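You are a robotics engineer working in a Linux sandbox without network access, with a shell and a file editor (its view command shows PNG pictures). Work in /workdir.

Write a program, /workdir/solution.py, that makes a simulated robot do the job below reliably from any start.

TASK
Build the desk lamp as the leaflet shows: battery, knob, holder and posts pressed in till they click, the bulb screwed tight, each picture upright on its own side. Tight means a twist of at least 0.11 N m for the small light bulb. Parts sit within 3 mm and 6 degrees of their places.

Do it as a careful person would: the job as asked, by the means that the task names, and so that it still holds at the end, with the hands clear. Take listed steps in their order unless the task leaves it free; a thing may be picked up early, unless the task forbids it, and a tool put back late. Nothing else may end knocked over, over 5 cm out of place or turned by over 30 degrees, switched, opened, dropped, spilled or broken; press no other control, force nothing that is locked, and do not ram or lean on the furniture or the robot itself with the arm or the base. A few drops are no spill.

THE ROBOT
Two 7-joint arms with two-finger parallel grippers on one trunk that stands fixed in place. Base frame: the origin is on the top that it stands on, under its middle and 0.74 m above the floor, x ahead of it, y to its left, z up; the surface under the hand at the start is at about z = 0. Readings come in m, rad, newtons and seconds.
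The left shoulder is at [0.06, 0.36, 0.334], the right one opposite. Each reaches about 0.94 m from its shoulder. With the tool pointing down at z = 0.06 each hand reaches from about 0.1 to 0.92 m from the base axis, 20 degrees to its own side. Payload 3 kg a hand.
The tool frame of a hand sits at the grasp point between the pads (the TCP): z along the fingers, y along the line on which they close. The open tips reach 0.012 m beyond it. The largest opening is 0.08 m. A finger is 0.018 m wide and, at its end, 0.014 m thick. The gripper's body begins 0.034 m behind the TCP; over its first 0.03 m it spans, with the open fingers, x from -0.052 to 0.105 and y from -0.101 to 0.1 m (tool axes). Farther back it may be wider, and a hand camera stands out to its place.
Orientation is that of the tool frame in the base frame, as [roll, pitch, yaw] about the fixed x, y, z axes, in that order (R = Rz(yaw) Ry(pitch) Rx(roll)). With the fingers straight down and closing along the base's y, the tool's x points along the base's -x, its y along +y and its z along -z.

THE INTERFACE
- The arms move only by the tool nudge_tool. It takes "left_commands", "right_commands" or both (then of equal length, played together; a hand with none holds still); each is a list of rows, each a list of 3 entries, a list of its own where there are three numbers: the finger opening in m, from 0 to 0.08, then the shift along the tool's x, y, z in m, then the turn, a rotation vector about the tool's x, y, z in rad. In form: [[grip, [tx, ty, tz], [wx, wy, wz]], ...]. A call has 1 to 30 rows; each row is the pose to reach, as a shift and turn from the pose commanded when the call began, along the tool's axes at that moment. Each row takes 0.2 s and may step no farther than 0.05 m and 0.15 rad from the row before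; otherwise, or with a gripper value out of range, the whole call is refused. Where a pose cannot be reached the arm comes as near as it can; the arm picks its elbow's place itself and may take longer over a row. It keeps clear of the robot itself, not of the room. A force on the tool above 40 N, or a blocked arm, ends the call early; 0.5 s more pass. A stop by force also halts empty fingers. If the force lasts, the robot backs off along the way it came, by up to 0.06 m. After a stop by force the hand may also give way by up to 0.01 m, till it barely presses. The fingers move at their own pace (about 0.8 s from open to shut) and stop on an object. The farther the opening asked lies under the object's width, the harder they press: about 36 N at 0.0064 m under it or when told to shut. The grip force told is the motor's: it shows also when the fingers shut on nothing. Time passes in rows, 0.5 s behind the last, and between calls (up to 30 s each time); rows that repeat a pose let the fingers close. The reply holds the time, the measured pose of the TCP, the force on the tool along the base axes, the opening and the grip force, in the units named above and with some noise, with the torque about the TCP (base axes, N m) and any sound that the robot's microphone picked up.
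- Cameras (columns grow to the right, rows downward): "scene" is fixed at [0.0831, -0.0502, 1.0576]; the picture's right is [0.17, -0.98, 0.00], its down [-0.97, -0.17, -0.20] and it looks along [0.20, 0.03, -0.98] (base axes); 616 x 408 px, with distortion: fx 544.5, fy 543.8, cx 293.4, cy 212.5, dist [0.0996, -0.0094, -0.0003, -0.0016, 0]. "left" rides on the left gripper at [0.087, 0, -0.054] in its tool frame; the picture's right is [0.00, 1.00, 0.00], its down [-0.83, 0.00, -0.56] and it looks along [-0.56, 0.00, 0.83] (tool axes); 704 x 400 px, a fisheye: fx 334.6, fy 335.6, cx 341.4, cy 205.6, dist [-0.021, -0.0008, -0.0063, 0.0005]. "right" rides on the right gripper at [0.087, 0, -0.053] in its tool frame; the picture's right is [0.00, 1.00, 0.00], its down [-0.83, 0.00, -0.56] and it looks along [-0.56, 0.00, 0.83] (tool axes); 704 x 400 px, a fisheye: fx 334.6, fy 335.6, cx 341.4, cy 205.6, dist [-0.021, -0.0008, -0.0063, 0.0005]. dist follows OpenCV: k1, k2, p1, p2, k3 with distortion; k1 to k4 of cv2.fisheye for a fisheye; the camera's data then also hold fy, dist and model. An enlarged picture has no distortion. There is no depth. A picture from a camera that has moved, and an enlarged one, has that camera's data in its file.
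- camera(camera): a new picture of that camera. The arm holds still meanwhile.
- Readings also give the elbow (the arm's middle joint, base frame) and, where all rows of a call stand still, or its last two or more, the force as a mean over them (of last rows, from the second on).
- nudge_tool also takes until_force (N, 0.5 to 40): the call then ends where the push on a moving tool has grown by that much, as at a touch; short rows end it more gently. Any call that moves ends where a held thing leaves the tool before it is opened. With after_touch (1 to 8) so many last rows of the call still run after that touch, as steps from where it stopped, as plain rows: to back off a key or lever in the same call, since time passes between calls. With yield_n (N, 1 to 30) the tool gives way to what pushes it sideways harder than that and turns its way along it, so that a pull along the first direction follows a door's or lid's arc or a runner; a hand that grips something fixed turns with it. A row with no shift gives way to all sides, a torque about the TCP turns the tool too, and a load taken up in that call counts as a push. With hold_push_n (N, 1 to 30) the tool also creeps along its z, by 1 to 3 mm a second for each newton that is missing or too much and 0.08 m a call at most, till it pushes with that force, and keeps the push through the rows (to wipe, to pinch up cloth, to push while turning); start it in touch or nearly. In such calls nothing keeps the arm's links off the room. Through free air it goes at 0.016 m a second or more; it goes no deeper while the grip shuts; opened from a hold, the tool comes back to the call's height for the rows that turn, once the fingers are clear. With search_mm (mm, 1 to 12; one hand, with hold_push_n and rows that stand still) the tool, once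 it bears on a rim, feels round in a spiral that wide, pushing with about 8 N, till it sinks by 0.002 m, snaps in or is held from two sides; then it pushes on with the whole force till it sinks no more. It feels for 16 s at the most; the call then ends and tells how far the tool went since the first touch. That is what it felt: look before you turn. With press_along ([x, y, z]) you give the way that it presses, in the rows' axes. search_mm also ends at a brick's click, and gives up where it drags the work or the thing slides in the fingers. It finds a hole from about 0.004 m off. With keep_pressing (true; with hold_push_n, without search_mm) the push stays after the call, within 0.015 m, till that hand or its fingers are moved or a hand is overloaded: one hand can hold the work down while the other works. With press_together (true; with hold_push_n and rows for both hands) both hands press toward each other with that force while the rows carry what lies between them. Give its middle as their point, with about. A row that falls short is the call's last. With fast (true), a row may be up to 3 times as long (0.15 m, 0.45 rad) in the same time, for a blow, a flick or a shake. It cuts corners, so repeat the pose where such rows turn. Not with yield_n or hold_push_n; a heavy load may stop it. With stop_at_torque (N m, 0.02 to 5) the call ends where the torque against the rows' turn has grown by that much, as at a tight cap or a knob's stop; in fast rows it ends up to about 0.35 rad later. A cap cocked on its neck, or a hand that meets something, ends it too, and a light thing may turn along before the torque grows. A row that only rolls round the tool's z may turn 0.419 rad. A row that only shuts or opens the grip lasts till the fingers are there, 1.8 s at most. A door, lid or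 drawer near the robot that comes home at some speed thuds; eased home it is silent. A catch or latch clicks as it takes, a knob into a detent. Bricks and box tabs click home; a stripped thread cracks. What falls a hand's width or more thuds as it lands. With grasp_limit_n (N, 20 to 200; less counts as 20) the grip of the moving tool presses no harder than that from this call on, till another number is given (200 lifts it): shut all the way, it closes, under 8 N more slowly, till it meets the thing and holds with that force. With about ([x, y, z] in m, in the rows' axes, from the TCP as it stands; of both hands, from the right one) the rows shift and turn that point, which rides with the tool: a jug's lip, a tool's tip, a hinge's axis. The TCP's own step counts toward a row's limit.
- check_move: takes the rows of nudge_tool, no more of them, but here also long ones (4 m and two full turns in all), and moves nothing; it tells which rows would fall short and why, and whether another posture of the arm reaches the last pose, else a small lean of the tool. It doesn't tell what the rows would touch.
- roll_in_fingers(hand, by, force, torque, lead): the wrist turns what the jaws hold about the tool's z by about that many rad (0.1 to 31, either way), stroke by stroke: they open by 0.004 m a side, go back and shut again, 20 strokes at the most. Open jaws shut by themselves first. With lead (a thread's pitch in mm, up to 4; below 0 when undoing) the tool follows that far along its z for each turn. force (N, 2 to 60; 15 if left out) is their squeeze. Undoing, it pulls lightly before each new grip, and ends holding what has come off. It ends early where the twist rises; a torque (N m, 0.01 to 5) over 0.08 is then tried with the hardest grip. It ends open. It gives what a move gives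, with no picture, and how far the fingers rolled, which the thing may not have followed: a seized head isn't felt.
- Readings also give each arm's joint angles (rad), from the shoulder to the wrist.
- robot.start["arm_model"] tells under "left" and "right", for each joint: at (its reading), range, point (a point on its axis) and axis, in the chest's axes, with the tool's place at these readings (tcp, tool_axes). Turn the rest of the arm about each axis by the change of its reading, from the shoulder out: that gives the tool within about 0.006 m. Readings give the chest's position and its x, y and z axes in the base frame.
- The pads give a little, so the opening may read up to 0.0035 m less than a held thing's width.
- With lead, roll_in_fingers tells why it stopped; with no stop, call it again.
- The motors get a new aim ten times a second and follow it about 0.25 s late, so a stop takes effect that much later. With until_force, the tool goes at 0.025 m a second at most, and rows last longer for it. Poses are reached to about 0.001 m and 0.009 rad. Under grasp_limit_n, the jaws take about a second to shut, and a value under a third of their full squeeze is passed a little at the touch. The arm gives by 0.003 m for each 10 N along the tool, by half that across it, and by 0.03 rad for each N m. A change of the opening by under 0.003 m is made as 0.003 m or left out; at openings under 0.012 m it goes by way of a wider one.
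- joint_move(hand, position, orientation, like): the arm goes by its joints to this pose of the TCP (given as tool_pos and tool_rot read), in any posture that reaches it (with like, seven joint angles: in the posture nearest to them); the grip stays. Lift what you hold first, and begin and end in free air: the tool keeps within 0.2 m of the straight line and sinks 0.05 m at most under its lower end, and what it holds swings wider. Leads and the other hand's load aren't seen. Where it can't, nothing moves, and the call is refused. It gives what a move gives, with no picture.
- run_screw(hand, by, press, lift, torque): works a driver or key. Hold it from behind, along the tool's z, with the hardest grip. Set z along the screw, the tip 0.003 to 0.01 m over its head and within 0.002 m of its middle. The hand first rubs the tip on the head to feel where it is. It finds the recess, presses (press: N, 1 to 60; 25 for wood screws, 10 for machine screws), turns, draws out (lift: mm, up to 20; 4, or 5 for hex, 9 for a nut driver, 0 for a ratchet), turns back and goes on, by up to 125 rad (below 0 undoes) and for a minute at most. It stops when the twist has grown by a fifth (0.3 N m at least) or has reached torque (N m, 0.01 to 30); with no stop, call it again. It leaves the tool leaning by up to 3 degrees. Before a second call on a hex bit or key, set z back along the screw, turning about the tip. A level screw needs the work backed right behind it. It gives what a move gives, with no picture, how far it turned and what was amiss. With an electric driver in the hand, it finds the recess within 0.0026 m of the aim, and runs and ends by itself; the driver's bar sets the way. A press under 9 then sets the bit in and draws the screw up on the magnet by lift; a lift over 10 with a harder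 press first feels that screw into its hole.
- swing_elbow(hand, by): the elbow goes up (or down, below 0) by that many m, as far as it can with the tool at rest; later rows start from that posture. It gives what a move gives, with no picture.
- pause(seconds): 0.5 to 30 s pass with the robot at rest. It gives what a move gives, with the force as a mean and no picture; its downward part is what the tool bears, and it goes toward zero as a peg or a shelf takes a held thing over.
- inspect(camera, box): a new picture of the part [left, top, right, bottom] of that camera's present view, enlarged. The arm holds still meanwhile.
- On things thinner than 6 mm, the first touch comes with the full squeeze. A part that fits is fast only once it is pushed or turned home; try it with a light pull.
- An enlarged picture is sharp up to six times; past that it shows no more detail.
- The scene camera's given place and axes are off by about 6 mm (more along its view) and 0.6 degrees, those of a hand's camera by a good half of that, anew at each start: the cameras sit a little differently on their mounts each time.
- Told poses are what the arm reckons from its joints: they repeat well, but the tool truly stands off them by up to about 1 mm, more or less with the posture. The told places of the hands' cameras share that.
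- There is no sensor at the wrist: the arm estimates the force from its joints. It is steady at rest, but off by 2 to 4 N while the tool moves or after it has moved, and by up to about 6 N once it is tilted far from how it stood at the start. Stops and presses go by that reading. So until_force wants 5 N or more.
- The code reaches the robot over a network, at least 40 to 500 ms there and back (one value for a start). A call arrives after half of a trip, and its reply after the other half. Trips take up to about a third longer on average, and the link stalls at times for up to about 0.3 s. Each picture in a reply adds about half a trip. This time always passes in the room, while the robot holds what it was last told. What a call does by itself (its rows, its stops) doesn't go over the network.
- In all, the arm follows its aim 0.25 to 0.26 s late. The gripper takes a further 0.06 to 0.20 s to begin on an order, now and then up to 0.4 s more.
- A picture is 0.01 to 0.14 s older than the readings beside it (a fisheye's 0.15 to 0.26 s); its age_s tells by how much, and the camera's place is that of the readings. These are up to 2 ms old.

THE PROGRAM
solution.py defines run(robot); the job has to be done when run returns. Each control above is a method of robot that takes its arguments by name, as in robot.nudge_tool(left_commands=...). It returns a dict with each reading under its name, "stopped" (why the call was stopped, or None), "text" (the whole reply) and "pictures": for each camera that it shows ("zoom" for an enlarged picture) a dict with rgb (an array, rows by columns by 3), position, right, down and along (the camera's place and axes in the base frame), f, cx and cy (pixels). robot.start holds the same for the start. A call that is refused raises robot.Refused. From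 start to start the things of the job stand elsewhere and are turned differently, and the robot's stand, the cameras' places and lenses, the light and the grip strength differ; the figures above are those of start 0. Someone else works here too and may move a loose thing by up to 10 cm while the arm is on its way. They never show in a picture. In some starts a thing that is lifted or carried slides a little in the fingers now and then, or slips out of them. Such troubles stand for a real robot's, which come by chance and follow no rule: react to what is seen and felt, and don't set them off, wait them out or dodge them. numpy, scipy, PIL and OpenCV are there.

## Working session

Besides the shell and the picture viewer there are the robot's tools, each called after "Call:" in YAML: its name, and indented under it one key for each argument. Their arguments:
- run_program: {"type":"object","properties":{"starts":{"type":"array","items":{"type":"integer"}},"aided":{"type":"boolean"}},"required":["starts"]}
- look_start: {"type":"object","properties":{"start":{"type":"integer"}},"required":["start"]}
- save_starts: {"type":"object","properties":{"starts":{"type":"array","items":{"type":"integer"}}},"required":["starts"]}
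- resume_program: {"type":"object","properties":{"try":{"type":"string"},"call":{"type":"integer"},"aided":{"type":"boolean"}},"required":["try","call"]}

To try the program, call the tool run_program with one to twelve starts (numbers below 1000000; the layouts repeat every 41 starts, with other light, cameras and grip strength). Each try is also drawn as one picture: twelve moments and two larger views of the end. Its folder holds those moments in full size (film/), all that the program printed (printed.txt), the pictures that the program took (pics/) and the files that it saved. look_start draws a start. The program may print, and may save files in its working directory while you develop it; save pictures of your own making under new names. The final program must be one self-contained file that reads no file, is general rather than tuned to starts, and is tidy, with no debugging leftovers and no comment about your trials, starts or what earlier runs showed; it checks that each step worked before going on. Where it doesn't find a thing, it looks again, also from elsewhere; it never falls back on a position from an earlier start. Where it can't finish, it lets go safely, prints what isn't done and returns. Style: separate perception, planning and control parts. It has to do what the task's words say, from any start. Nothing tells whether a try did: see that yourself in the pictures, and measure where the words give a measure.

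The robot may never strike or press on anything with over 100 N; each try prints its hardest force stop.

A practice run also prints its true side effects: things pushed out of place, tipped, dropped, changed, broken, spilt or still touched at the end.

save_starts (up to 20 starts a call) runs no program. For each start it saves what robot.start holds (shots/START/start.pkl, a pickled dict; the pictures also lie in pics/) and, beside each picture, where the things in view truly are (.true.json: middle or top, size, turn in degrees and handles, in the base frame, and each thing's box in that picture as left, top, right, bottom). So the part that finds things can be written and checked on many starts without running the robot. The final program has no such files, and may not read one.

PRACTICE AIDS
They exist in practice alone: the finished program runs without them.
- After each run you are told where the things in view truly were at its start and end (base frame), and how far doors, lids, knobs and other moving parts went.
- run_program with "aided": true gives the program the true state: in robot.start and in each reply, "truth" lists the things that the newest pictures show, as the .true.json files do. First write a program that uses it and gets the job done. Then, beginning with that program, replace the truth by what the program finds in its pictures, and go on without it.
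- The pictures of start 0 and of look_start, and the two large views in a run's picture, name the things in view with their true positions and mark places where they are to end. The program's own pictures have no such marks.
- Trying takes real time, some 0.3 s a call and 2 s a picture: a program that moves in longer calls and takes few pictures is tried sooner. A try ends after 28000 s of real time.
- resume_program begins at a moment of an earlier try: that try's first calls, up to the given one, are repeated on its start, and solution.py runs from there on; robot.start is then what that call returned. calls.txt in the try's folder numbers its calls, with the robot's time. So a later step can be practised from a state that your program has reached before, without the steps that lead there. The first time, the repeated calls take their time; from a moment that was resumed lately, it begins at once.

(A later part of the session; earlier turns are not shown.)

```bash
cd /workdir/dev; ls; wc -l p*.py; cat p0_geo.py p1_shapes.py p2_kit.py
```

```text
body.py
build.sh
cmp.py
dv.py
dw.py
ed.py
exlib.py
kin.py
leaf.py
log.sh
mont.py
old
p0_geo.py
p1_shapes.py
p2_kit.py
p3_vision.py
p4_find.py
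p5_plan.py
p6_moves.py
p7_control.py
p8_scout.py
p9_build.py
rel.py
resume.sh
t1.py
t_plan.py
t_slide.py
tr.py
x_collect.py
x_debug.py
x_flag.py
    72 p0_geo.py
   115 p1_shapes.py
    86 p2_kit.py
   284 p3_vision.py
   168 p4_find.py
   328 p5_plan.py
   309 p6_moves.py
   264 p7_control.py
   172 p8_scout.py
   346 p9_build.py
  2144 total
import itertools
import math
from contextlib import suppress
from dataclasses import dataclass, field
from functools import cached_property

import cv2
import numpy as np
from numpy.linalg import inv
from scipy.optimize import least_squares, linear_sum_assignment
from scipy.spatial import ConvexHull
from scipy.spatial.transform import Rotation

MM = 1e-3
HANDS = ("left", "right")
OTHER = {"left": "right", "right": "left"}


# ======================================================================================
# Geometry: poses are 4 x 4 matrices, lengths are metres, angles are radians
# ======================================================================================

def shift(x=0.0, y=0.0, z=0.0):
    pose = np.eye(4)
    pose[:3, 3] = x, y, z
    return pose


def turn(x=0.0, y=0.0, z=0.0):
    """The pose of a rotation vector."""
    pose = np.eye(4)
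    pose[:3, :3] = cv2.Rodrigues(np.array([x, y, z], float))[0]
    return pose


def flat_pose(x, y, yaw, z=0.0):
    return shift(x, y, z) @ turn(z=yaw)


def step_pose(step):
    """The pose of a six-vector: a shift, then a rotation vector."""
    return shift(*step[:3]) @ turn(*step[3:])


def step_of(pose):
    return np.r_[pose[:3, 3], Rotation.from_matrix(pose[:3, :3]).as_rotvec()]


def apply(pose, points):
    return np.asarray(points, float) @ pose[:3, :3].T + pose[:3, 3]


def unit(v):
    return v / np.maximum(np.linalg.norm(v, axis=-1, keepdims=True), 1e-12)


def gap(a, b):
    """Distance and angle between two poses."""
    step = step_of(inv(a) @ b)
    return float(np.linalg.norm(step[:3])), float(np.linalg.norm(step[3:]))


def yaw_of(pose):
    return math.atan2(pose[1, 0], pose[0, 0])


def lean_of(pose):
    """Angle between a pose's z axis and the vertical."""
    return math.acos(np.clip(pose[2, 2], -1, 1))


FINGERS_DOWN = turn(y=math.pi)


# ======================================================================================
# Shapes: what things look like and how much room they take (drawn in mm)
# ======================================================================================

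WOOD, DARK, WHITE, RED, BLUE, YELLOW, GREEN, TABLE, ANY = range(9)


def box(x, y, z):
    """Corners of a box; each argument is a range, or a width about zero."""
    spans = [(-a / 2, a / 2) if np.isscalar(a) else a for a in (x, y, z)]
    return np.array([(a, b, c) for a in spans[0] for b in spans[1] for c in spans[2]], float)


def rounded(corners, radius):
    """Points of a box whose edges are rounded off."""
    ways = unit(np.array([way for way in itertools.product((-1.0, 0.0, 1.0), repeat=3) if any(way)]))
    return ((corners - radius * np.sign(corners - corners.mean(0)))[:, None] + radius * ways).reshape(-1, 3)


def ring(radius, z, x=0.0, y=0.0, sides=36):
    angle = np.arange(sides) * 2 * math.pi / sides
    return np.c_[x + radius * np.cos(angle), y + radius * np.sin(angle), np.full(sides, z)]


def square(width, z, x=0.0, y=0.0):
    return np.array([(-1, -1, 0), (1, -1, 0), (1, 1, 0), (-1, 1, 0)]) * width / 2 + (x, y, z)


def lathe(*profile, x=0.0, y=0.0):
    """Points of a round body from (radius, height) pairs."""
    return np.vstack([ring(radius, z, x, y) for radius, z in profile])


class Solid:
    """A convex piece of one colour. One that isn't `traced` only hides what lies behind it."""

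    def __init__(self, points, colour=ANY, traced=True):
        self.points, self.colour, self.traced = np.asarray(points, float) * MM, colour, traced
        hull = ConvexHull(self.points)
        self.planes = np.unique(hull.equations.round(7), axis=0)
        normals = hull.equations[:, :3]
        self.edges = [(*self.points[np.delete(hull.simplices[i], k)], normals[i], normals[j])
                      for i, near in enumerate(hull.neighbors) for k, j in enumerate(near)
                      if traced and j > i and normals[i] @ normals[j] < 1 - 1e-6]


class Mark:
    """A hole or a print on a face of a solid, given by its rim."""

    def __init__(self, rim, colour=DARK, traced=True):
        self.points, self.colour, self.traced = np.asarray(rim, float) * MM, colour, traced
        self.normal = unit(np.cross(self.points[1] - self.points[0], self.points[2] - self.points[1]) * 1e6)
        self.edges = [(a, b, self.normal, -self.normal)
                      for a, b in zip(self.points, np.roll(self.points, -1, 0)) if traced]


class Shape:
    """Solids and marks, with their edges tabled.

    `bulk` lists the boxes that others must keep out of; `kind` is the shape that this one is built on."""

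    def __init__(self, *pieces, bulk=None, kind=None):
        self.pieces, self.kind = pieces, kind or self
        self.solids = [p for p in pieces if isinstance(p, Solid)]
        self.points = np.vstack([p.points for p in self.solids])
        self.main_colour, self.colours = pieces[0].colour, {p.colour for p in pieces} - {ANY}
        self.low, self.high = self.points.min(0), self.points.max(0)
        self.middle = (self.low + self.high) / 2
        self.radius = float(np.linalg.norm(self.points - self.middle, axis=1).max())
        self.corners = box(*zip(self.low, self.high))
        self.bulk = [np.array(b) * MM for b in bulk] if bulk else [self.corners]
        self.planes = np.vstack([p.planes for p in self.solids])
        self.first_plane = np.cumsum([0] + [len(p.planes) for p in self.solids[:-1]])
        self.edges = np.array([e for p in pieces for e in p.edges]).reshape(-1, 4, 3)
        self.inside = np.array([p.points.mean(0) for p in pieces for _ in p.edges]).reshape(-1, 3)
        self.colour = np.array([p.colour for p in pieces for _ in p.edges], int)
        self.sharp = np.einsum("ij,ij->i", self.edges[:, 2], self.edges[:, 3]) < 0.5

    def hides(self, eye, points):
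        """Which of the points can't be seen from the eye (all in the shape's frame)."""
        start = self.planes[:, :3] @ eye + self.planes[:, 3] + 0.08 * MM
        rate = (points - eye) @ self.planes[:, :3].T
        crossing = -start / np.where(np.abs(rate) < 1e-12, 1e-12, rate)
        enter = np.maximum.reduceat(np.where(rate < 0, crossing, 0), self.first_plane, axis=1)
        leave = np.minimum.reduceat(np.where(rate < 0, 1, crossing), self.first_plane, axis=1)
        return (enter < np.minimum(leave, 1)).any(1)


@dataclass
class Thing:
    shape: Shape
    pose: np.ndarray

    @property
    def middle(self):
        return apply(self.pose, self.shape.middle)

    @property
    def corners(self):
        return apply(self.pose, self.shape.corners)


def grown(thing, margin):
    """The corners of a thing's box, moved out by a margin."""
    shape = thing.shape
    return apply(thing.pose, shape.corners + margin * np.sign(shape.corners - shape.middle))


def joined(first, *others):
    """The things as one rigid thing, in the first one's frame."""
    pieces = [type(piece)(apply(inv(first.pose) @ thing.pose, piece.points) / MM, piece.colour, piece.traced)
              for thing in others for piece in thing.shape.pieces]
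    return Thing(Shape(*first.shape.pieces, *pieces, kind=first.shape), first.pose) if others else first


# ======================================================================================
# The kit. The base's frame has x toward the knob's side and y toward the back.
# ======================================================================================

DECK = 20.0
LAMP_AXIS_Y = 30.0
POST_HOLES = [(x, LAMP_AXIS_Y + y) for y in (40, -40) for x in (-40, 40)]
CLIP_X, SHAFT_X, CONTROLS_Y = -25.0, 36.0, -58.0
STAND_PLACES = [(x, 35.0, 18.0) for x in (-78, -26, 26, 78)]
RACK_PLACES = [(x, 0.0, 4.0) for x in (-123, -41, 41, 123)]
QUADRANTS = [(s, t) for s in (-1, 1) for t in (-1, 1)]


def clip_walls():
    ends = [box((s * 25, s * 27.5), 32.8, (DECK, 29)) for s in (-1, 1)]
    sides = [box((s * 12, s * 25), (t * 13.9, t * 16.4), (DECK, 29)) for s, t in QUADRANTS]
    return [wall + (CLIP_X, CONTROLS_Y, 0) for wall in ends + sides]


def post_pieces(at=(0, 0, 0)):
    prongs = [np.vstack([box((2 * s, 8 * s), (2 * t, 8 * t), (0, 106)), box((3 * s, 8 * s), (3 * t, 8 * t), (106, 110))])
              for s, t in QUADRANTS]
    return [*[Solid(prong + at, DARK) for prong in prongs], Solid(box(8, 8, (0, 110)) + at, DARK, traced=False),
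            Solid(lathe((3, 110), (3, 117.8), (1.8, 119)) + at, DARK)]


def peg(width):
    return np.vstack([square(width, 0), square(width, -9.6), square(width - 2.8, -11)])


def panel_shape(colour):
    print_rim = ring(17, 0)[:, [0, 2, 1]] + (0, -1.5, 55)
    return Shape(Solid(np.vstack([box(71, 3, (3, 109)), box(67, 3, (0, 3))]), WOOD),
                 Mark(print_rim, colour, traced=False), Mark(print_rim * (-1, -1, 1), colour, traced=False))


BASE = Shape(
    Solid(box(120, 180, (2.3, DECK)), WOOD),
    *[Mark(square(10.8, DECK, x, y)) for x, y in POST_HOLES], Mark(square(14.8, DECK, 0, LAMP_AXIS_Y)),
    *[Solid(wall, DARK) for wall in clip_walls()],
    Solid(lathe((8, DECK), (8, 24), x=SHAFT_X, y=CONTROLS_Y)),
    Solid(lathe((3, 24), (3, 34), (2, 35), x=SHAFT_X, y=CONTROLS_Y)),
    bulk=[box(120, 180, (0, DECK)), *clip_walls(), box(7, 7, (DECK, 35)) + (SHAFT_X, CONTROLS_Y, 0)])
BATTERY = Shape(
    Solid(rounded(box((-24.25, 20.75), 26.5, (0, 17)), 1.5), BLUE),
    Mark(square(1, 0) * (11.5, 24.5, 0) + (14, 0, 17), WHITE, traced=False),
    Solid(box((20.75, 24.25), 20, (5, 12)), traced=False))
KNOB = Shape(Solid(lathe((11.8, 0), (11.8, 15), (10.5, 16.5)), RED))
HOLDER = Shape(Solid(lathe((14, 0), (14, 26)), WHITE), Solid(peg(14), WHITE), Mark(ring(7.3, 26), ANY))
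BULB = Shape(
    Solid(lathe(*[(17.5 * math.cos(a), 43.5 + 17.5 * math.sin(a)) for a in np.linspace(-0.35, 1.5, 13)], (9.4, 24)), WHITE),
    Solid(lathe((8.4, 17.4), (12.4, 34)), WHITE), Solid(lathe((3.7, 0), (6.7, 3), (6.7, 18))),
    bulk=[box(35, 35, (28, 61)), box(22, 22, (17, 28)), box(14, 14, (0, 17))])
POST = Shape(*post_pieces(), Solid(peg(10), DARK))
PANELS = {"tree": panel_shape(GREEN), "rocket": panel_shape(BLUE), "star": panel_shape(YELLOW), "heart": panel_shape(RED)}
ROOF = Shape(
    Solid(box(108, 108, (0, 6)), WOOD),
    *[Mark(ring(3.8, 6, 40 * s, 40 * t), ANY) for s, t in QUADRANTS],
    *[Mark(ring(5, 6, 12 * (s + t), 12 * (s - t)), ANY) for s, t in QUADRANTS],
    Solid(lathe((9, 6), (9, 23), (8, 24)), DARK), bulk=[box(108, 108, (0, 6)), box(18, 18, (6, 24))])

STAND = Shape(Solid(box(200, 110, (0, 18)), WOOD), *[Mark(square(16, 18, x, -30)) for x in (-52, 52)])
FULL_STAND = Shape(*STAND.pieces, *[Solid(box(16, 16, (0, 110)) + at, DARK) for at in STAND_PLACES], kind=STAND)
RACK = Shape(Solid(box(332, 60, (0, 20)), WOOD))
FULL_RACK = Shape(*RACK.pieces, *[Solid(box(71, 3, (16, 109)) + at, traced=False) for at in RACK_PLACES], kind=RACK)
LEAFLET = Shape(Solid(box(420, (0, 300), (-3, 0)), WHITE), bulk=[box(420, (-6, 300), (-170, 0))])
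LEAFLET_FOOT = Shape(Solid(box(420, (0, 70), (-3, 0)), WHITE))
FINGER = Shape(Solid(box(19, (0, 15), (-8.5, 12))),
               Solid([(x, y, z) for x in (-10, 10) for y, z in ((9, -8), (15, 12), (19, -8), (30, -34), (19, -34))]))
PALM = Shape(Solid(box(48, 208, (-150, -34))), Solid(box((-52, 115), 48, (-95, -40))))


def stances(shape, turns, *tilts, period=2 * math.pi):
    """The ways in which a shape may rest on the table: each tilt, turned in steps about the vertical."""
    rests = [shift(z=-apply(tilt, shape.points)[:, 2].min()) @ tilt for tilt in tilts or [np.eye(4)]]
    return [turn(z=period * k / turns) @ rest for rest in rests for k in range(turns)]


ON_SIDE, ON_HEAD = turn(y=math.pi / 2), turn(x=math.pi)
STANCES = {
    BASE: stances(BASE, 60), STAND: stances(STAND, 60), RACK: stances(RACK, 45, period=math.pi),
    LEAFLET_FOOT: [turn(z=a - math.pi / 2) @ shift(z=0.006) @ turn(x=math.pi / 3) for a in np.linspace(-0.4, 0.4, 21)],
    BATTERY: stances(BATTERY, 24), KNOB: stances(KNOB, 1), HOLDER: stances(HOLDER, 24, ON_SIDE),
    BULB: stances(BULB, 24, turn(y=1.31)), ROOF: stances(ROOF, 15, period=math.pi / 2)}
```

```bash
cd /workdir/dev; cat p5_plan.py p6_moves.py
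```

```text
# ======================================================================================
# Planning: the robot's body, the room it has, postures and routes
# ======================================================================================

def spheres(first, last, radius, count):
    """A row of spheres (x, y, z, radius) from one point to another, given in mm."""
    return np.c_[np.linspace(first, last, count), np.full(count, radius)] * MM


def finger_spheres(opening):
    one = np.vstack([spheres((x, y, 7), (x, y, -6), 5, 3) for x in (-4.2, 4.2) for y in (5, 9)]
                    + [spheres((x, 15, -14), (x, 21, -33), 7, 4) for x in (-4, 4)])
    one[:, 1] += opening / 2
    return np.vstack([one, one * (1, -1, 1, 1)])


PALM_SPHERES = np.vstack(
    [spheres((x, -91, -47), (x, 91, -47), 14, 15) for x in (-7, 7)]
    + [spheres((0, -83, z), (0, 83, z), 24, 9) for z in (-62, -84)]
    + [spheres((-41, y, -60), (-41, y, -79), 14, 3) for y in (-6, 6)]
    + [spheres((88, y, -55), (95, y, -62), 21, 2) for y in (-3, 3)]
    + [spheres((30, 0, -94), (72, 0, -71), 10, 5), spheres((0, -76, -122), (0, 76, -122), 30, 7),
       spheres((0, 0, -135), (0, 0, -240), 50, 5)])


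def hand_spheres(opening):
    return np.vstack([finger_spheres(opening), PALM_SPHERES])


def thing_spheres(thing):
    """Spheres that fill a thing's bulk."""
    parts = []
    for corners in thing.shape.bulk:
        low, high = corners.min(0), corners.max(0)
        radius = (high - low).min() / 2
        grid = [np.linspace(a + radius, b - radius, 1 + math.ceil((b - a - 2 * radius) / max(radius, 0.012) - 1e-6))
                for a, b in zip(low, high)]
        centres = apply(thing.pose, np.stack(np.meshgrid(*grid), -1).reshape(-1, 3))
        parts.append(np.c_[centres, np.full(len(centres), 1.2 * radius)])
    return np.vstack(parts)


def carry(poses, balls):
    """Spheres given in a frame, for each of that frame's poses: n x spheres x 4."""
    centres = balls[:, :3] @ poses[:, :3, :3].transpose(0, 2, 1) + poses[:, None, :3, 3]
    return np.concatenate([centres, np.broadcast_to(balls[:, 3:], centres.shape[:2] + (1,))], 2)


def room_to_boxes(balls, boxes, enough=0.05):
    """For each set of spheres the least distance to the boxes (pose, corners), up to `enough`."""
    flat = balls.reshape(-1, 4)
    low, high = flat[:, :3] - flat[:, 3:] - enough, flat[:, :3] + flat[:, 3:] + enough
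    room = np.full(len(flat), enough)
    for pose, corners in boxes:
        placed = apply(pose, corners)
        near = np.flatnonzero(low[:, 2] < placed[:, 2].max())
        near = near[((low[near] < placed.max(0)) & (high[near] > placed.min(0))).all(1)]
        local = apply(inv(pose), flat[near, :3])
        beyond = np.maximum(corners.min(0) - local, local - corners.max(0))
        distance = np.linalg.norm(np.maximum(beyond, 0), axis=1) + np.minimum(beyond.max(1), 0)
        room[near] = np.minimum(room[near], distance - flat[near, 3])
    return room.reshape(balls.shape[:2]).min(1)


def room_between(a, b):
    """For each pair of sets of spheres (or one set against many) the least distance."""
    square = ((a[..., :3] ** 2).sum(-1)[..., None] + (b[..., :3] ** 2).sum(-1)[..., None, :]
              - 2 * a[..., :3] @ np.swapaxes(b[..., :3], -1, -2))
    return (np.sqrt(np.maximum(square, 0)) - a[..., 3:] - b[..., None, :, 3]).min((-1, -2))


class Chain:
    """Kinematics and bulk of one arm, from the model that the robot tells."""

    ELBOW_ROLLS = (0.0, 0.5, -0.5, 1.0, -1.0)
    JOINT_MARGIN = 0.07

    def __init__(self, start, hand):
        model = start["arm_model"][hand]
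        chest = np.array(start["chest position"])
        self.at = np.array(model["at"])
        self.low, self.high = np.array(model["range"]).T
        self.points = np.array(model["point"]) + chest
        self.axes = unit(np.array(model["axis"]))
        self.tool = shift(*(np.array(model["tcp"]) + chest))
        self.tool[:3, :3] = Rotation.from_matrix(np.array(model["tool_axes"]).T).as_matrix()
        self.cross = np.cross(np.eye(3), self.axes[:, None, :])
        self.shoulder = self.points[0]
        self.link_of, self.balls = self._link_spheres()

    def _link_spheres(self):
        point, axis = self.points, self.axes
        inward = -np.sign(self.shoulder[1]) * axis[5]
        upper = unit(point[2] - point[1])
        fore = axis[4] * np.sign(axis[4] @ (point[4] - point[3]))
        knee = point[4] - fore * (fore @ (point[4] - point[3]))
        rows = [(0, point[1] - 0.065 * axis[1], point[1] + 0.065 * axis[1], 0.07, 3),
                (1, point[1] + 0.08 * upper, point[2] - 0.05 * upper, 0.072, 3),
                (2, point[3] - 0.055 * axis[3], point[3] + 0.055 * axis[3], 0.074, 3),
                (3, knee + 0.04 * fore, knee + 0.19 * fore, 0.074, 3),
                (4, point[4] - 0.17 * fore + 0.045 * inward, point[4] + 0.085 * inward, 0.06, 4),
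                (4, point[4] - 0.005 * inward, point[4] + 0.03 * inward, 0.066, 2)]
        return (np.concatenate([np.full(count, link) for link, _, _, _, count in rows]),
                np.vstack([np.c_[np.linspace(a, b, count), np.full(count, r)] for _, a, b, r, count in rows]))

    def links(self, q):
        """How each of the seven links is displaced at the postures q (n x 7): n x 7 x 4 x 4."""
        angle = (np.atleast_2d(q) - self.at)[..., None, None]
        rot = np.eye(3) + np.sin(angle) * self.cross + (1 - np.cos(angle)) * (self.cross @ self.cross)
        out = np.zeros(angle.shape[:2] + (4, 4))
        out[..., :3, :3] = rot
        out[..., :3, 3] = self.points - (rot @ self.points[..., None])[..., 0]
        out[..., 3, 3] = 1
        for j in range(1, 7):
            out[:, j] = out[:, j - 1] @ out[:, j]
        return out

    def tool_at(self, q):
        return self.links(q)[:, 6] @ self.tool

    def spheres_at(self, q):
        links = self.links(q)[:, self.link_of]
        centres = (links[..., :3, :3] @ self.balls[:, :3, None])[..., 0] + links[..., :3, 3]
        return np.concatenate([centres, np.broadcast_to(self.balls[:, 3:], centres.shape[:2] + (1,))], 2)

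    def solve(self, goals, seeds):
        """Postures for the tool poses, from the seeds and with their third joints kept; and which are valid."""
        q = np.array(np.broadcast_to(seeds, (len(goals), 7)))
        low, high = self.low + self.JOINT_MARGIN, self.high - self.JOINT_MARGIN
        todo = np.arange(len(q))
        for _ in range(25):
            links = self.links(q[todo])
            tool = links[:, 6] @ self.tool
            rot = Rotation.from_matrix(goals[todo, :3, :3] @ tool[:, :3, :3].transpose(0, 2, 1)).as_rotvec()
            miss = np.c_[goals[todo, :3, 3] - tool[:, :3, 3], 0.3 * rot]
            axes = (links[..., :3, :3] @ self.axes[..., None])[..., 0]
            points = (links[..., :3, :3] @ self.points[..., None])[..., 0] + links[..., :3, 3]
            jac = np.concatenate([np.cross(axes, tool[:, None, :3, 3] - points), 0.3 * axes], 2)
            jac[:, 2] = 0
            step = (jac @ np.linalg.solve(jac.transpose(0, 2, 1) @ jac + 1e-4 * np.eye(6), miss[..., None]))[..., 0]
            q[todo] += step * np.minimum(1, 0.5 / (np.abs(step).max(1, keepdims=True) + 1e-9))
            q[:, :6] = np.clip(q[:, :6], low[:6], high[:6])
            todo = todo[np.linalg.norm(miss, axis=1) > 3e-4]
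            if not len(todo):
                break
        valid = np.ones(len(q), bool)
        valid[todo] = False
        return q, valid

    def follow(self, paths, roll):
        """Postures along short tool paths (n x k x 4 x 4) with the given third joint; and which are valid."""
        away = paths[:, 0, :3, 3] - 0.2 * paths[:, 0, :3, 2] - self.shoulder
        q = np.tile([0.0, -0.1, roll, 2.3, 0.0, 0.95, 0.0], (len(paths), 1))
        q[:, 0] = self.axes[0, 2] * np.arctan2(away[:, 1], away[:, 0]) - 0.8 * roll
        twist = self.tool_at(q)[:, :3, :3].transpose(0, 2, 1) @ paths[:, 0, :3, :3]
        q[:, 6] = (self.axes[6] @ self.tool[:3, 2]) * np.arctan2(twist[:, 1, 0] - twist[:, 0, 1],
                                                                 twist[:, 0, 0] + twist[:, 1, 1])
        postures, valid = np.zeros(paths.shape[:2] + (7,)), np.ones(len(paths), bool)
        middle = (self.low[6] + self.high[6]) / 2
        for k in range(paths.shape[1]):
            if valid.any():
                q[valid], valid[valid] = self.solve(paths[valid, k], q[valid])
            if k == 0:
                q[:, 6] = middle + (q[:, 6] - middle + math.pi) % (2 * math.pi) - math.pi
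            postures[:, k] = q
        valid &= (np.abs(postures[..., 6] - middle) < self.high[6] - middle - 2 * self.JOINT_MARGIN).all(1)
        return postures, valid & (np.abs(np.diff(postures, axis=1)).max((1, 2), initial=0) < 0.9)

    def roll_to(self, q, angle):
        """The turn about the tool's z that brings the wrist to an angle from the middle of its range."""
        return angle - (self.axes[6] @ self.tool[:3, 2]) * (q[6] - (self.low[6] + self.high[6]) / 2)

    def strain(self, q):
        """How awkward postures are: near the joints' ends, or with the elbow or wrist rolled."""
        to_end = np.minimum(q - self.low, self.high - q)
        return np.maximum(0, 1 - to_end / 0.4).sum(-1) + 0.5 * np.abs(q[..., 2]) + 0.15 * np.abs(q[..., 4])


class World:
    """Where things are believed to be, by name, and the bounds of the work top.

    `carriers` tells, for a part that sits in the stand, the rack or the base, which of them it moves with;
    `astray` names the things that have to be looked for again."""

    def __init__(self, shoulders):
        self.things, self.carriers, self.astray = {}, {}, set()
        self.right_wall, self.back_wall = -0.52, 0.75
        self.mounts = [box(100, 100, (0, 90)), box((-100, 84), 62, (88, 125)), box((-100, 28), 50, (0, 900)),
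                       box((-250, 60), 260, (780, 1000))]
        self.mounts += [b + (x / MM, y / MM, 0) for x, y, _ in shoulders
                        for b in (box((-160, 72), 190, (0, 25)), box((-150, 66), 150, (0, 150)), box(120, 120, (0, 300)))]

    def put(self, name, thing, carrier=None):
        self.things[name], self.carriers[name] = thing, carrier

    def take(self, name):
        self.things.pop(name, None)
        self.carriers.pop(name, None)

    def riders(self, name):
        return [rider for rider, carrier in self.carriers.items() if carrier == name]

    def move(self, name, pose):
        motion = pose @ inv(self.things[name].pose)
        for each in (name, *self.riders(name)):
            self.things[each] = Thing(self.things[each].shape, motion @ self.things[each].pose)

    def whole(self, name):
        """A thing with all that rides on it."""
        return joined(*[self.things[each] for each in (name, *self.riders(name))])

    def others(self, *names):
        return [thing for name, thing in self.things.items() if name not in names]

    def walls(self):
        return [(np.eye(4), box(4, (self.right_wall - 1, self.right_wall), 4)),
                (np.eye(4), box((self.back_wall, self.back_wall + 1), 4, 4))]

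    def boxes(self, skip=()):
        return (self.walls() + [(np.eye(4), b * MM) for b in self.mounts]
                + [(thing.pose, b) for thing in self.others(*skip) for b in thing.shape.bulk])


@dataclass
class Route:
    """Straight up by `rise`, by the joints through the postures `stops`, then straight down by `fall`."""
    rise: float
    stops: list
    fall: float


class Planner:
    """Judges tool poses and postures for one arm against the world and the other arm."""

    TABLE_GAP, CRUISING = 0.5 * MM, 0.185

    def __init__(self, world, chains):
        self.world, self.chains = world, chains
        self.homes = {hand: chain.follow((shift(0.33, 0.95 * chain.shoulder[1], 0.47) @ FINGERS_DOWN)[None, None], 0.0)[0][0, 0]
                      for hand, chain in chains.items()}

    def headroom(self, poses, balls):
        """How much lower than the tool poses a hand could go over the table."""
        placed = carry(poses, balls)
        return (placed[..., 2] - 1.15 * placed[..., 3]).min(1) - self.TABLE_GAP

    def hand_room(self, poses, balls, skip=()):
        """The room round a hand at tool poses; below zero where it meets a thing or the table."""
        height = self.headroom(poses, balls)
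        return np.where(height < 0, height, room_to_boxes(carry(poses, balls), self.world.boxes(skip)))

    def body(self, hand, q, balls):
        chain = self.chains[hand]
        return np.concatenate([chain.spheres_at(q), carry(chain.tool_at(q), balls)], 1)

    def arm_room(self, hand, q, other):
        """The room round an arm's links and wrist; `other` is the other arm's spheres, or None."""
        chain = self.chains[hand]
        body = self.body(hand, q, PALM_SPHERES[::2])
        links = body[:, :len(chain.balls)]
        room = np.minimum(room_to_boxes(links[:, chain.link_of >= 2], self.world.boxes()),
                          room_to_boxes(links, self.world.walls()))
        room = np.minimum(room, (links[..., 2] - links[..., 3]).min(1))
        room = np.minimum(room, room_between(body[:, len(chain.balls) - 2:], links[:, chain.link_of <= 1]))
        return room if other is None else np.minimum(room, room_between(body, other) - 0.01)

    def postures(self, hand, paths, other=None):
        """The best postures along each short tool path, and their cost (infinite where there are none)."""
        chain = self.chains[hand]
        best, cost = np.zeros(paths.shape[:2] + (7,)), np.full(len(paths), np.inf)
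        for roll in chain.ELBOW_ROLLS:
            todo = np.flatnonzero(cost > 0.5 * abs(roll) + 0.3)
            if not len(todo):
                break
            q, valid = chain.follow(paths[todo], roll)
            todo, q = todo[valid], q[valid]
            if len(todo):
                room = self.arm_room(hand, q.reshape(-1, 7), other).reshape(q.shape[:2]).min(1)
                price = np.where(room > 0.004, chain.strain(q).max(1) + np.maximum(0, 1 - room / 0.03), np.inf)
                better = price < cost[todo]
                best[todo[better]], cost[todo[better]] = q[better], price[better]
        return best, cost

    def route(self, hand, start, goal, balls, other):
        """A free way between two postures that passes high over the table, or None."""
        chain = self.chains[hand]

        def height(q):
            placed = carry(chain.tool_at(q), balls)
            return (placed[..., 2] - placed[..., 3]).min(1)

        def room(q):
            placed = carry(chain.tool_at(q), balls)
            around = np.minimum(room_to_boxes(placed, self.world.boxes()), room_between(placed, other))
            return np.minimum(around, self.arm_room(hand, q, other) + 0.015)

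        def column(q, up_to):
            """How far the tool can rise straight from a posture toward a height, and its posture there."""
            rises = np.arange(0, max(up_to - height(q)[0], 0) + 0.02, 0.02)
< truncated lines 302-389 >
@dataclass
class Reach:
    """A way for a hand to bring a grasp to a part's pose, or to `short` over it.

    The arm goes by its joints to `posture`, where the tool stands at `before`, and then straight on."""
    hand: str
    grasp: Grasp
    pose: np.ndarray
    before: np.ndarray
    short: float = 0.0
    posture: np.ndarray = None
    cost: float = math.inf

    @property
    def tool(self):
        return shift(z=self.short) @ self.pose @ self.grasp.pose


@dataclass
class Choice:
    """A reach to pick a part up, with the cost of the whole way to its seat and the changes of grasp on that way."""
    reach: Reach = None
    cost: float = math.inf
    changes: float = math.inf


def cheapest(options):
    return min(options, key=lambda option: option.cost, default=None)


def camera_pose(target, distance, azimuth, slant):
    """A camera that faces the target along the azimuth, slanted from straight down."""
    return shift(*target) @ turn(z=azimuth) @ turn(y=-slant) @ shift(z=distance) @ FINGERS_DOWN @ turn(z=math.pi / 2)


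class Tactics:
    """Chooses grasps, seats, places to hand a part over or to lay it down, and places to look from."""

    STAND_OFF, HOVER = 0.06, 0.035
    LENS = np.array([0.087, 0.0, -0.054])

    def __init__(self, planner):
        self.planner, self.world = planner, planner.world
        self.parked = {hand: planner.body(hand, planner.homes[hand], hand_spheres(0.08))[0] for hand in HANDS}
        self.tried = []

    def dislike(self, hand, tool):
        """The cost of reaching over to the other arm's side, and of doing again what has failed before."""
        across = -np.sign(self.planner.chains[hand].shoulder[1]) * tool[1, 3]
        repeats = sum(failed.hand == hand and np.abs(failed.tool - tool).max() < 0.05 for failed in self.tried)
        return 10 * max(0.0, across - 0.08) + 1.5 * repeats

    def feasible(self, reaches, skip=(), alone=True):
        """Those of the reaches that are free, with their postures and costs filled in."""
        out = []
        for hand, width in sorted({(reach.hand, reach.grasp.width) for reach in reaches}):
            group = [reach for reach in reaches if (reach.hand, reach.grasp.width) == (hand, width)]
            balls = np.vstack([hand_spheres(group[0].grasp.opening), finger_spheres(width)])
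            paths = np.array([np.linspace(reach.before, reach.tool, 5) for reach in group])
            room = self.planner.hand_room(paths.reshape(-1, 4, 4), balls, skip).reshape(-1, 5).min(1)
            free = np.flatnonzero(room > 0.5 * MM)
            postures, costs = self.planner.postures(hand, paths[free, ::2], self.parked[OTHER[hand]] if alone else None)
            for k, posture, cost in zip(free, postures, costs):
                group[k].posture = posture[0]
                group[k].cost = cost + 1.5 * max(0.0, 1 - room[k] / 0.012) + self.dislike(hand, group[k].tool)
            out += [reach for reach in group if math.isfinite(reach.cost)]
        return sorted(out, key=lambda reach: reach.cost)

    def hidden_share(self, reach, shape, skip):
        """How much of the shape at the reach's pose is hidden from the camera at the reach's start."""
        eye, points = apply(reach.before, self.LENS), apply(reach.pose, (shape.corners + shape.middle) / 2)
        hidden = np.zeros(len(points), bool)
        for thing in self.world.others(*skip):
            if np.linalg.norm(thing.middle - eye) < thing.shape.radius + 0.25:
                hidden |= thing.shape.hides(apply(inv(thing.pose), eye), apply(inv(thing.pose), points))
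        return hidden.mean()

    def lift_needed(self, tool, grasp):
        """By how much the open fingers at a tool pose have to be raised to clear the table."""
        return max(0.0, 0.3 * MM - self.planner.headroom(tool[None], finger_spheres(grasp.opening))[0])

    def picks(self, part, pose):
        """The ways to take hold of a part that rests at a pose, its fingers drawn back where the table is near."""
        reaches = []
        for grasp in part.grasps:
            tool = pose @ grasp.pose
            if tool[2, 2] > -0.8 or abs(tool[2, 1]) > 0.3:
                continue
            back = self.lift_needed(tool, grasp) / -tool[2, 2]
            if back < 0.007:
                grasp = Grasp(grasp.pose @ shift(z=-back), grasp.width)
                reaches += [Reach(hand, grasp, pose, pose @ grasp.pose @ shift(z=-self.STAND_OFF)) for hand in HANDS]
        reaches = self.feasible(reaches, [part.name])
        for reach in reaches:
            reach.cost += 2.5 * lean_of(reach.tool @ FINGERS_DOWN) + 2 * self.hidden_share(reach, part.shape, [part.name])
        return sorted(reaches, key=lambda reach: reach.cost)

    def seatings(self, part, hand, grasps):
        """The ways in which a hand could seat the part by one of the grasps, or set it in to be pressed home."""
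        upright = [grasp for grasp in grasps if lean_of(grasp.pose @ FINGERS_DOWN) < 0.6]
        poses = [self.world.things["base"].pose @ seat for seat in part.seats]
        reaches = self.feasible([Reach(hand, grasp, pose, shift(z=part.entry + self.HOVER) @ pose @ grasp.pose, short)
                                 for grasp in upright for pose in poses
                                 for short in ((0.0, part.entry - 0.003) if part.fit == "click" else (0.0,))], [part.name])
        for reach in reaches:
            reach.cost += (4 if part.fit == "screw" else 1) * lean_of(reach.tool @ FINGERS_DOWN) + 3 * (reach.short > 0)
        return sorted(reaches, key=lambda reach: reach.cost)

    def backdrop(self, reach, end):
        """The tool pose nearest to a reach's start at which the camera sees a point of the load against bare table."""
        eye = apply(reach.before, self.LENS)
        rays = apply(reach.before, end + box(0.04, 0.008, 0)) - eye
        behind = np.linspace(eye + rays, eye + rays * eye[2] / -rays[:, 2:], 12).reshape(-1, 3)
        steps = np.arange(-0.18, 0.19, 0.03)
        shifts = np.array([shift(x, y) for x in steps for y in steps])
        bare = room_to_boxes(carry(shifts, np.c_[behind, np.full(len(behind), 0.012)]), self.world.boxes()) > 0
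        raised = reach.before @ inv(reach.grasp.pose)
        options = self.feasible([Reach(reach.hand, reach.grasp, by @ raised, reach.before) for by in shifts[bare]])
        best = min(options, key=lambda option: option.cost + 30 * gap(option.tool, reach.before)[0], default=None)
        return best.tool if best else reach.before

    def stroke(self, hand, joints, axis, grasp):
        """The free arc through which a hand can turn about its own axis.

        Returns its first and last angle, counted from the tool pose `axis`."""
        middle = self.planner.chains[hand].roll_to(joints, 0.0)
        angles = np.arange(np.clip(middle - 1.6, -3.0, 0), max(middle + 1.4, 0.01), 0.05)
        room = self.planner.hand_room(axis @ np.array([turn(z=a) for a in angles]), hand_spheres(grasp.opening))
        blocked = angles[room < min(0.004, room[np.argmin(np.abs(angles))])]
        return max(blocked[blocked < 0] + 0.05, default=angles[0]), min(blocked[blocked > 0] - 0.05, default=angles[-1])

    def partners(self, held, grasps):
        """Those grasps that the other hand can come to while the part is held by `held`, with the room left."""
        giver = carry(held.pose[None], hand_spheres(held.opening))[0]
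        out = []
        for grasp in grasps:
            path = np.array([grasp.pose @ shift(z=-back) for back in (0, 0.02, self.STAND_OFF)])
            room = room_between(carry(path, hand_spheres(grasp.opening)), giver).min()
            palm_room = room_between(carry(path[:1], PALM_SPHERES), giver).min()
            if room > 1.0 * MM and palm_room > 0.005:
                out.append((grasp, palm_room))
        return out

    def final_grasps(self, part):
        """For each hand, the part's grasps by which it could seat it."""
        return {hand: list({id(r.grasp): r.grasp for r in self.seatings(part, hand, part.grasps)}.values()) for hand in HANDS}

    def pick(self, part, pose, finals):
        """The best way to pick a part up, going by what it takes from there to its seat."""
        best = Choice()
        for reach in self.picks(part, pose) if any(finals.values()) else []:
            if best.cost < reach.cost:
                break
            if seating := cheapest(self.seatings(part, reach.hand, [reach.grasp])):
                choice = Choice(reach, reach.cost + seating.cost, 0)
            elif partners := self.partners(reach.grasp, finals[OTHER[reach.hand]]):
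                choice = Choice(reach, reach.cost + 4 - 30 * min(max(room for _, room in partners), 0.025), 1)
            else:
                choice = Choice(reach, reach.cost + 8, 2) if self.world.carriers.get(part.name) is None else best
            best = cheapest([best, choice])
        return best

    def meeting(self, part, giver, held, finals):
        """Where two hands can pass a part: the giver's reach and the taker's, or None."""
        taker = OTHER[giver]
        places = [shift(x, y, z) @ turn(z=yaw) @ turn(y=tilt) for z in (0.17, 0.23, 0.3) for x in (0.3, 0.38, 0.46)
                  for y in (-0.06, 0.06) for yaw in (0, 0.5, -0.5) for tilt in (0, -0.4)]
        partners = self.partners(held, finals[taker])
        for grasp, _ in sorted(partners, key=lambda p: -min(p[1], 0.025) - 0.02 * abs(p[0].pose[:3, 1] @ held.pose[:3, 1]))[:3]:
            along = {giver: held.pose[:3, 2], taker: grasp.pose[:3, 2]}
            across = unit(along["right"] - along["left"])
            ahead = unit(np.cross(across, 1e-3 * held.pose[:3, 0] - along["right"] - along["left"]))
            frame = shift(*grasp.pose[:3, 3])
            frame[:3, :3] = np.c_[ahead, across, np.cross(ahead, across)]
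            pairs = [[Reach(hand, g, place @ inv(frame), place @ inv(frame) @ g.pose @ shift(z=-self.STAND_OFF))
                      for hand, g in ((giver, held), (taker, grasp))] for place in places]
            self.feasible([reach for pair in pairs for reach in pair], [part.name], alone=False)
            for give, take in sorted(pairs, key=lambda pair: pair[0].cost + pair[1].cost + 5 * pair[1].tool[2, 3]):
                if math.isfinite(give.cost + take.cost) and self._apart(give, take):
                    return give, take
        return None

    def _apart(self, *reaches):
        """Whether two arms keep their links off each other at the ends of their reaches."""
        bodies, links = [], []
        for reach in reaches:
            chain = self.planner.chains[reach.hand]
            q = chain.solve(reach.tool[None], reach.posture)[0]
            bodies.append(self.planner.body(reach.hand, q, PALM_SPHERES))
            links.append(chain.spheres_at(q))
        return min(room_between(links[0], bodies[1])[0], room_between(links[1], bodies[0])[0]) > 0.03

    def laying(self, part, hand, held, poses):
        """The ways to lay the held part down at one of the poses, or to let it go just over it."""
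        reaches = [Reach(hand, held, pose, shift(z=self.HOVER) @ pose @ held.pose, self.lift_needed(pose @ held.pose, held))
                   for pose in poses]
        return self.feasible([reach for reach in reaches if reach.short < 0.008], [part.name])

    def free_spots(self, part):
        """Places on the table with room for the part, the best first."""
        spots = np.array([(x, y, 0.012, 0.0) for x in np.arange(0.16, 0.58, 0.03) for y in np.arange(-0.3, 0.36, 0.03)])
        room = room_to_boxes(spots[:, None], self.world.boxes([part.name]), 0.2) - part.shape.radius
        merit = np.minimum(room, 0.06) - 0.1 * np.linalg.norm(spots[:, :2] - (0.36, 0.0), axis=1)
        return [spots[k, :2] for k in np.argsort(-merit) if room[k] > 0.008]

    def resting_place(self, part, hand, held, finals):
        """A free place on the table from which the held part can be taken further, or None."""
        rests = [stance for stance in STANCES.get(part.shape, []) if (stance @ held.pose)[2, 2] < -0.75]
        rests = [turn(z=k * math.pi / 4) @ stance for stance in rests[:1] for k in range(8)]
        for spot in self.free_spots(part)[:12]:
            poses = [shift(*(spot - apply(rest, part.shape.middle)[:2])) @ rest for rest in rests]
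            for reach in self.laying(part, hand, held, poses):
                if self.pick(part, reach.pose, finals).changes < 2:
                    return reach
        return None

    def shove(self, part):
        """A push of open fingers on a side of the base that makes room to fit the part.

        Returns the reach to the push's start and the shift of the base, or None."""
        world, lamp = self.world, ["base", *self.world.riders("base")]
        base, options = world.things["base"], []
        for distance, side in itertools.product((0.025, 0.05, 0.075, 0.1), range(4)):
            facing, (depth, breadth) = turn(z=side * math.pi / 2), np.roll(BASE.high[:2], side)
            way = (base.pose @ facing)[:3, 0]
            sweep = np.array([shift(*way * distance * share) for share in np.linspace(0.3, 1.1, 5)])
            if room_to_boxes(carry(sweep, thing_spheres(base)), world.boxes(lamp)).min() < 0.002:
                continue
            grasps = [Grasp(facing @ shift(-depth - 0.018, along, 0.018) @ turn(z=flip) @ FINGERS_DOWN, 0.08)
                      for along in np.linspace(-1, 1, 5) * (breadth - 0.055) for flip in (0, math.pi)]
            starts = self.feasible([Reach(hand, grasp, base.pose, shift(z=0.06) @ base.pose @ grasp.pose)
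                                    for hand in HANDS for grasp in grasps])
            pushes = [Reach(start.hand, start.grasp, shift(*way * (distance + 0.009)) @ base.pose, start.tool) for start in starts]
            if self.feasible(pushes, lamp):
                start, push = min(zip(starts, pushes), key=lambda pair: pair[0].cost + pair[1].cost)
                world.move("base", shift(*way * distance) @ base.pose)
                options.append((self.pick(part, world.things[part.name].pose, self.final_grasps(part)).cost
                                + 0.3 * push.cost + 10 * distance, start, way * distance))
                world.move("base", base.pose)
        cost, *best = min(options, key=lambda option: option[0], default=(math.inf,))
        return best if math.isfinite(cost) else None

    def vantages(self, hand, cameras, mount, balls, other=None):
        """Those camera poses that the hand can take up, as (cost, camera pose, posture)."""
        tools, other = np.array(cameras) @ inv(mount), self.parked[OTHER[hand]] if other is None else other
        free = np.flatnonzero((self.planner.hand_room(tools, balls) > 0.03) & (room_between(carry(tools, balls), other) > 0.05))
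        postures, costs = self.planner.postures(hand, tools[free, None], other)
        return [(cost, cameras[k], q[0]) for k, q, cost in zip(free, postures, costs) if math.isfinite(cost)]
```

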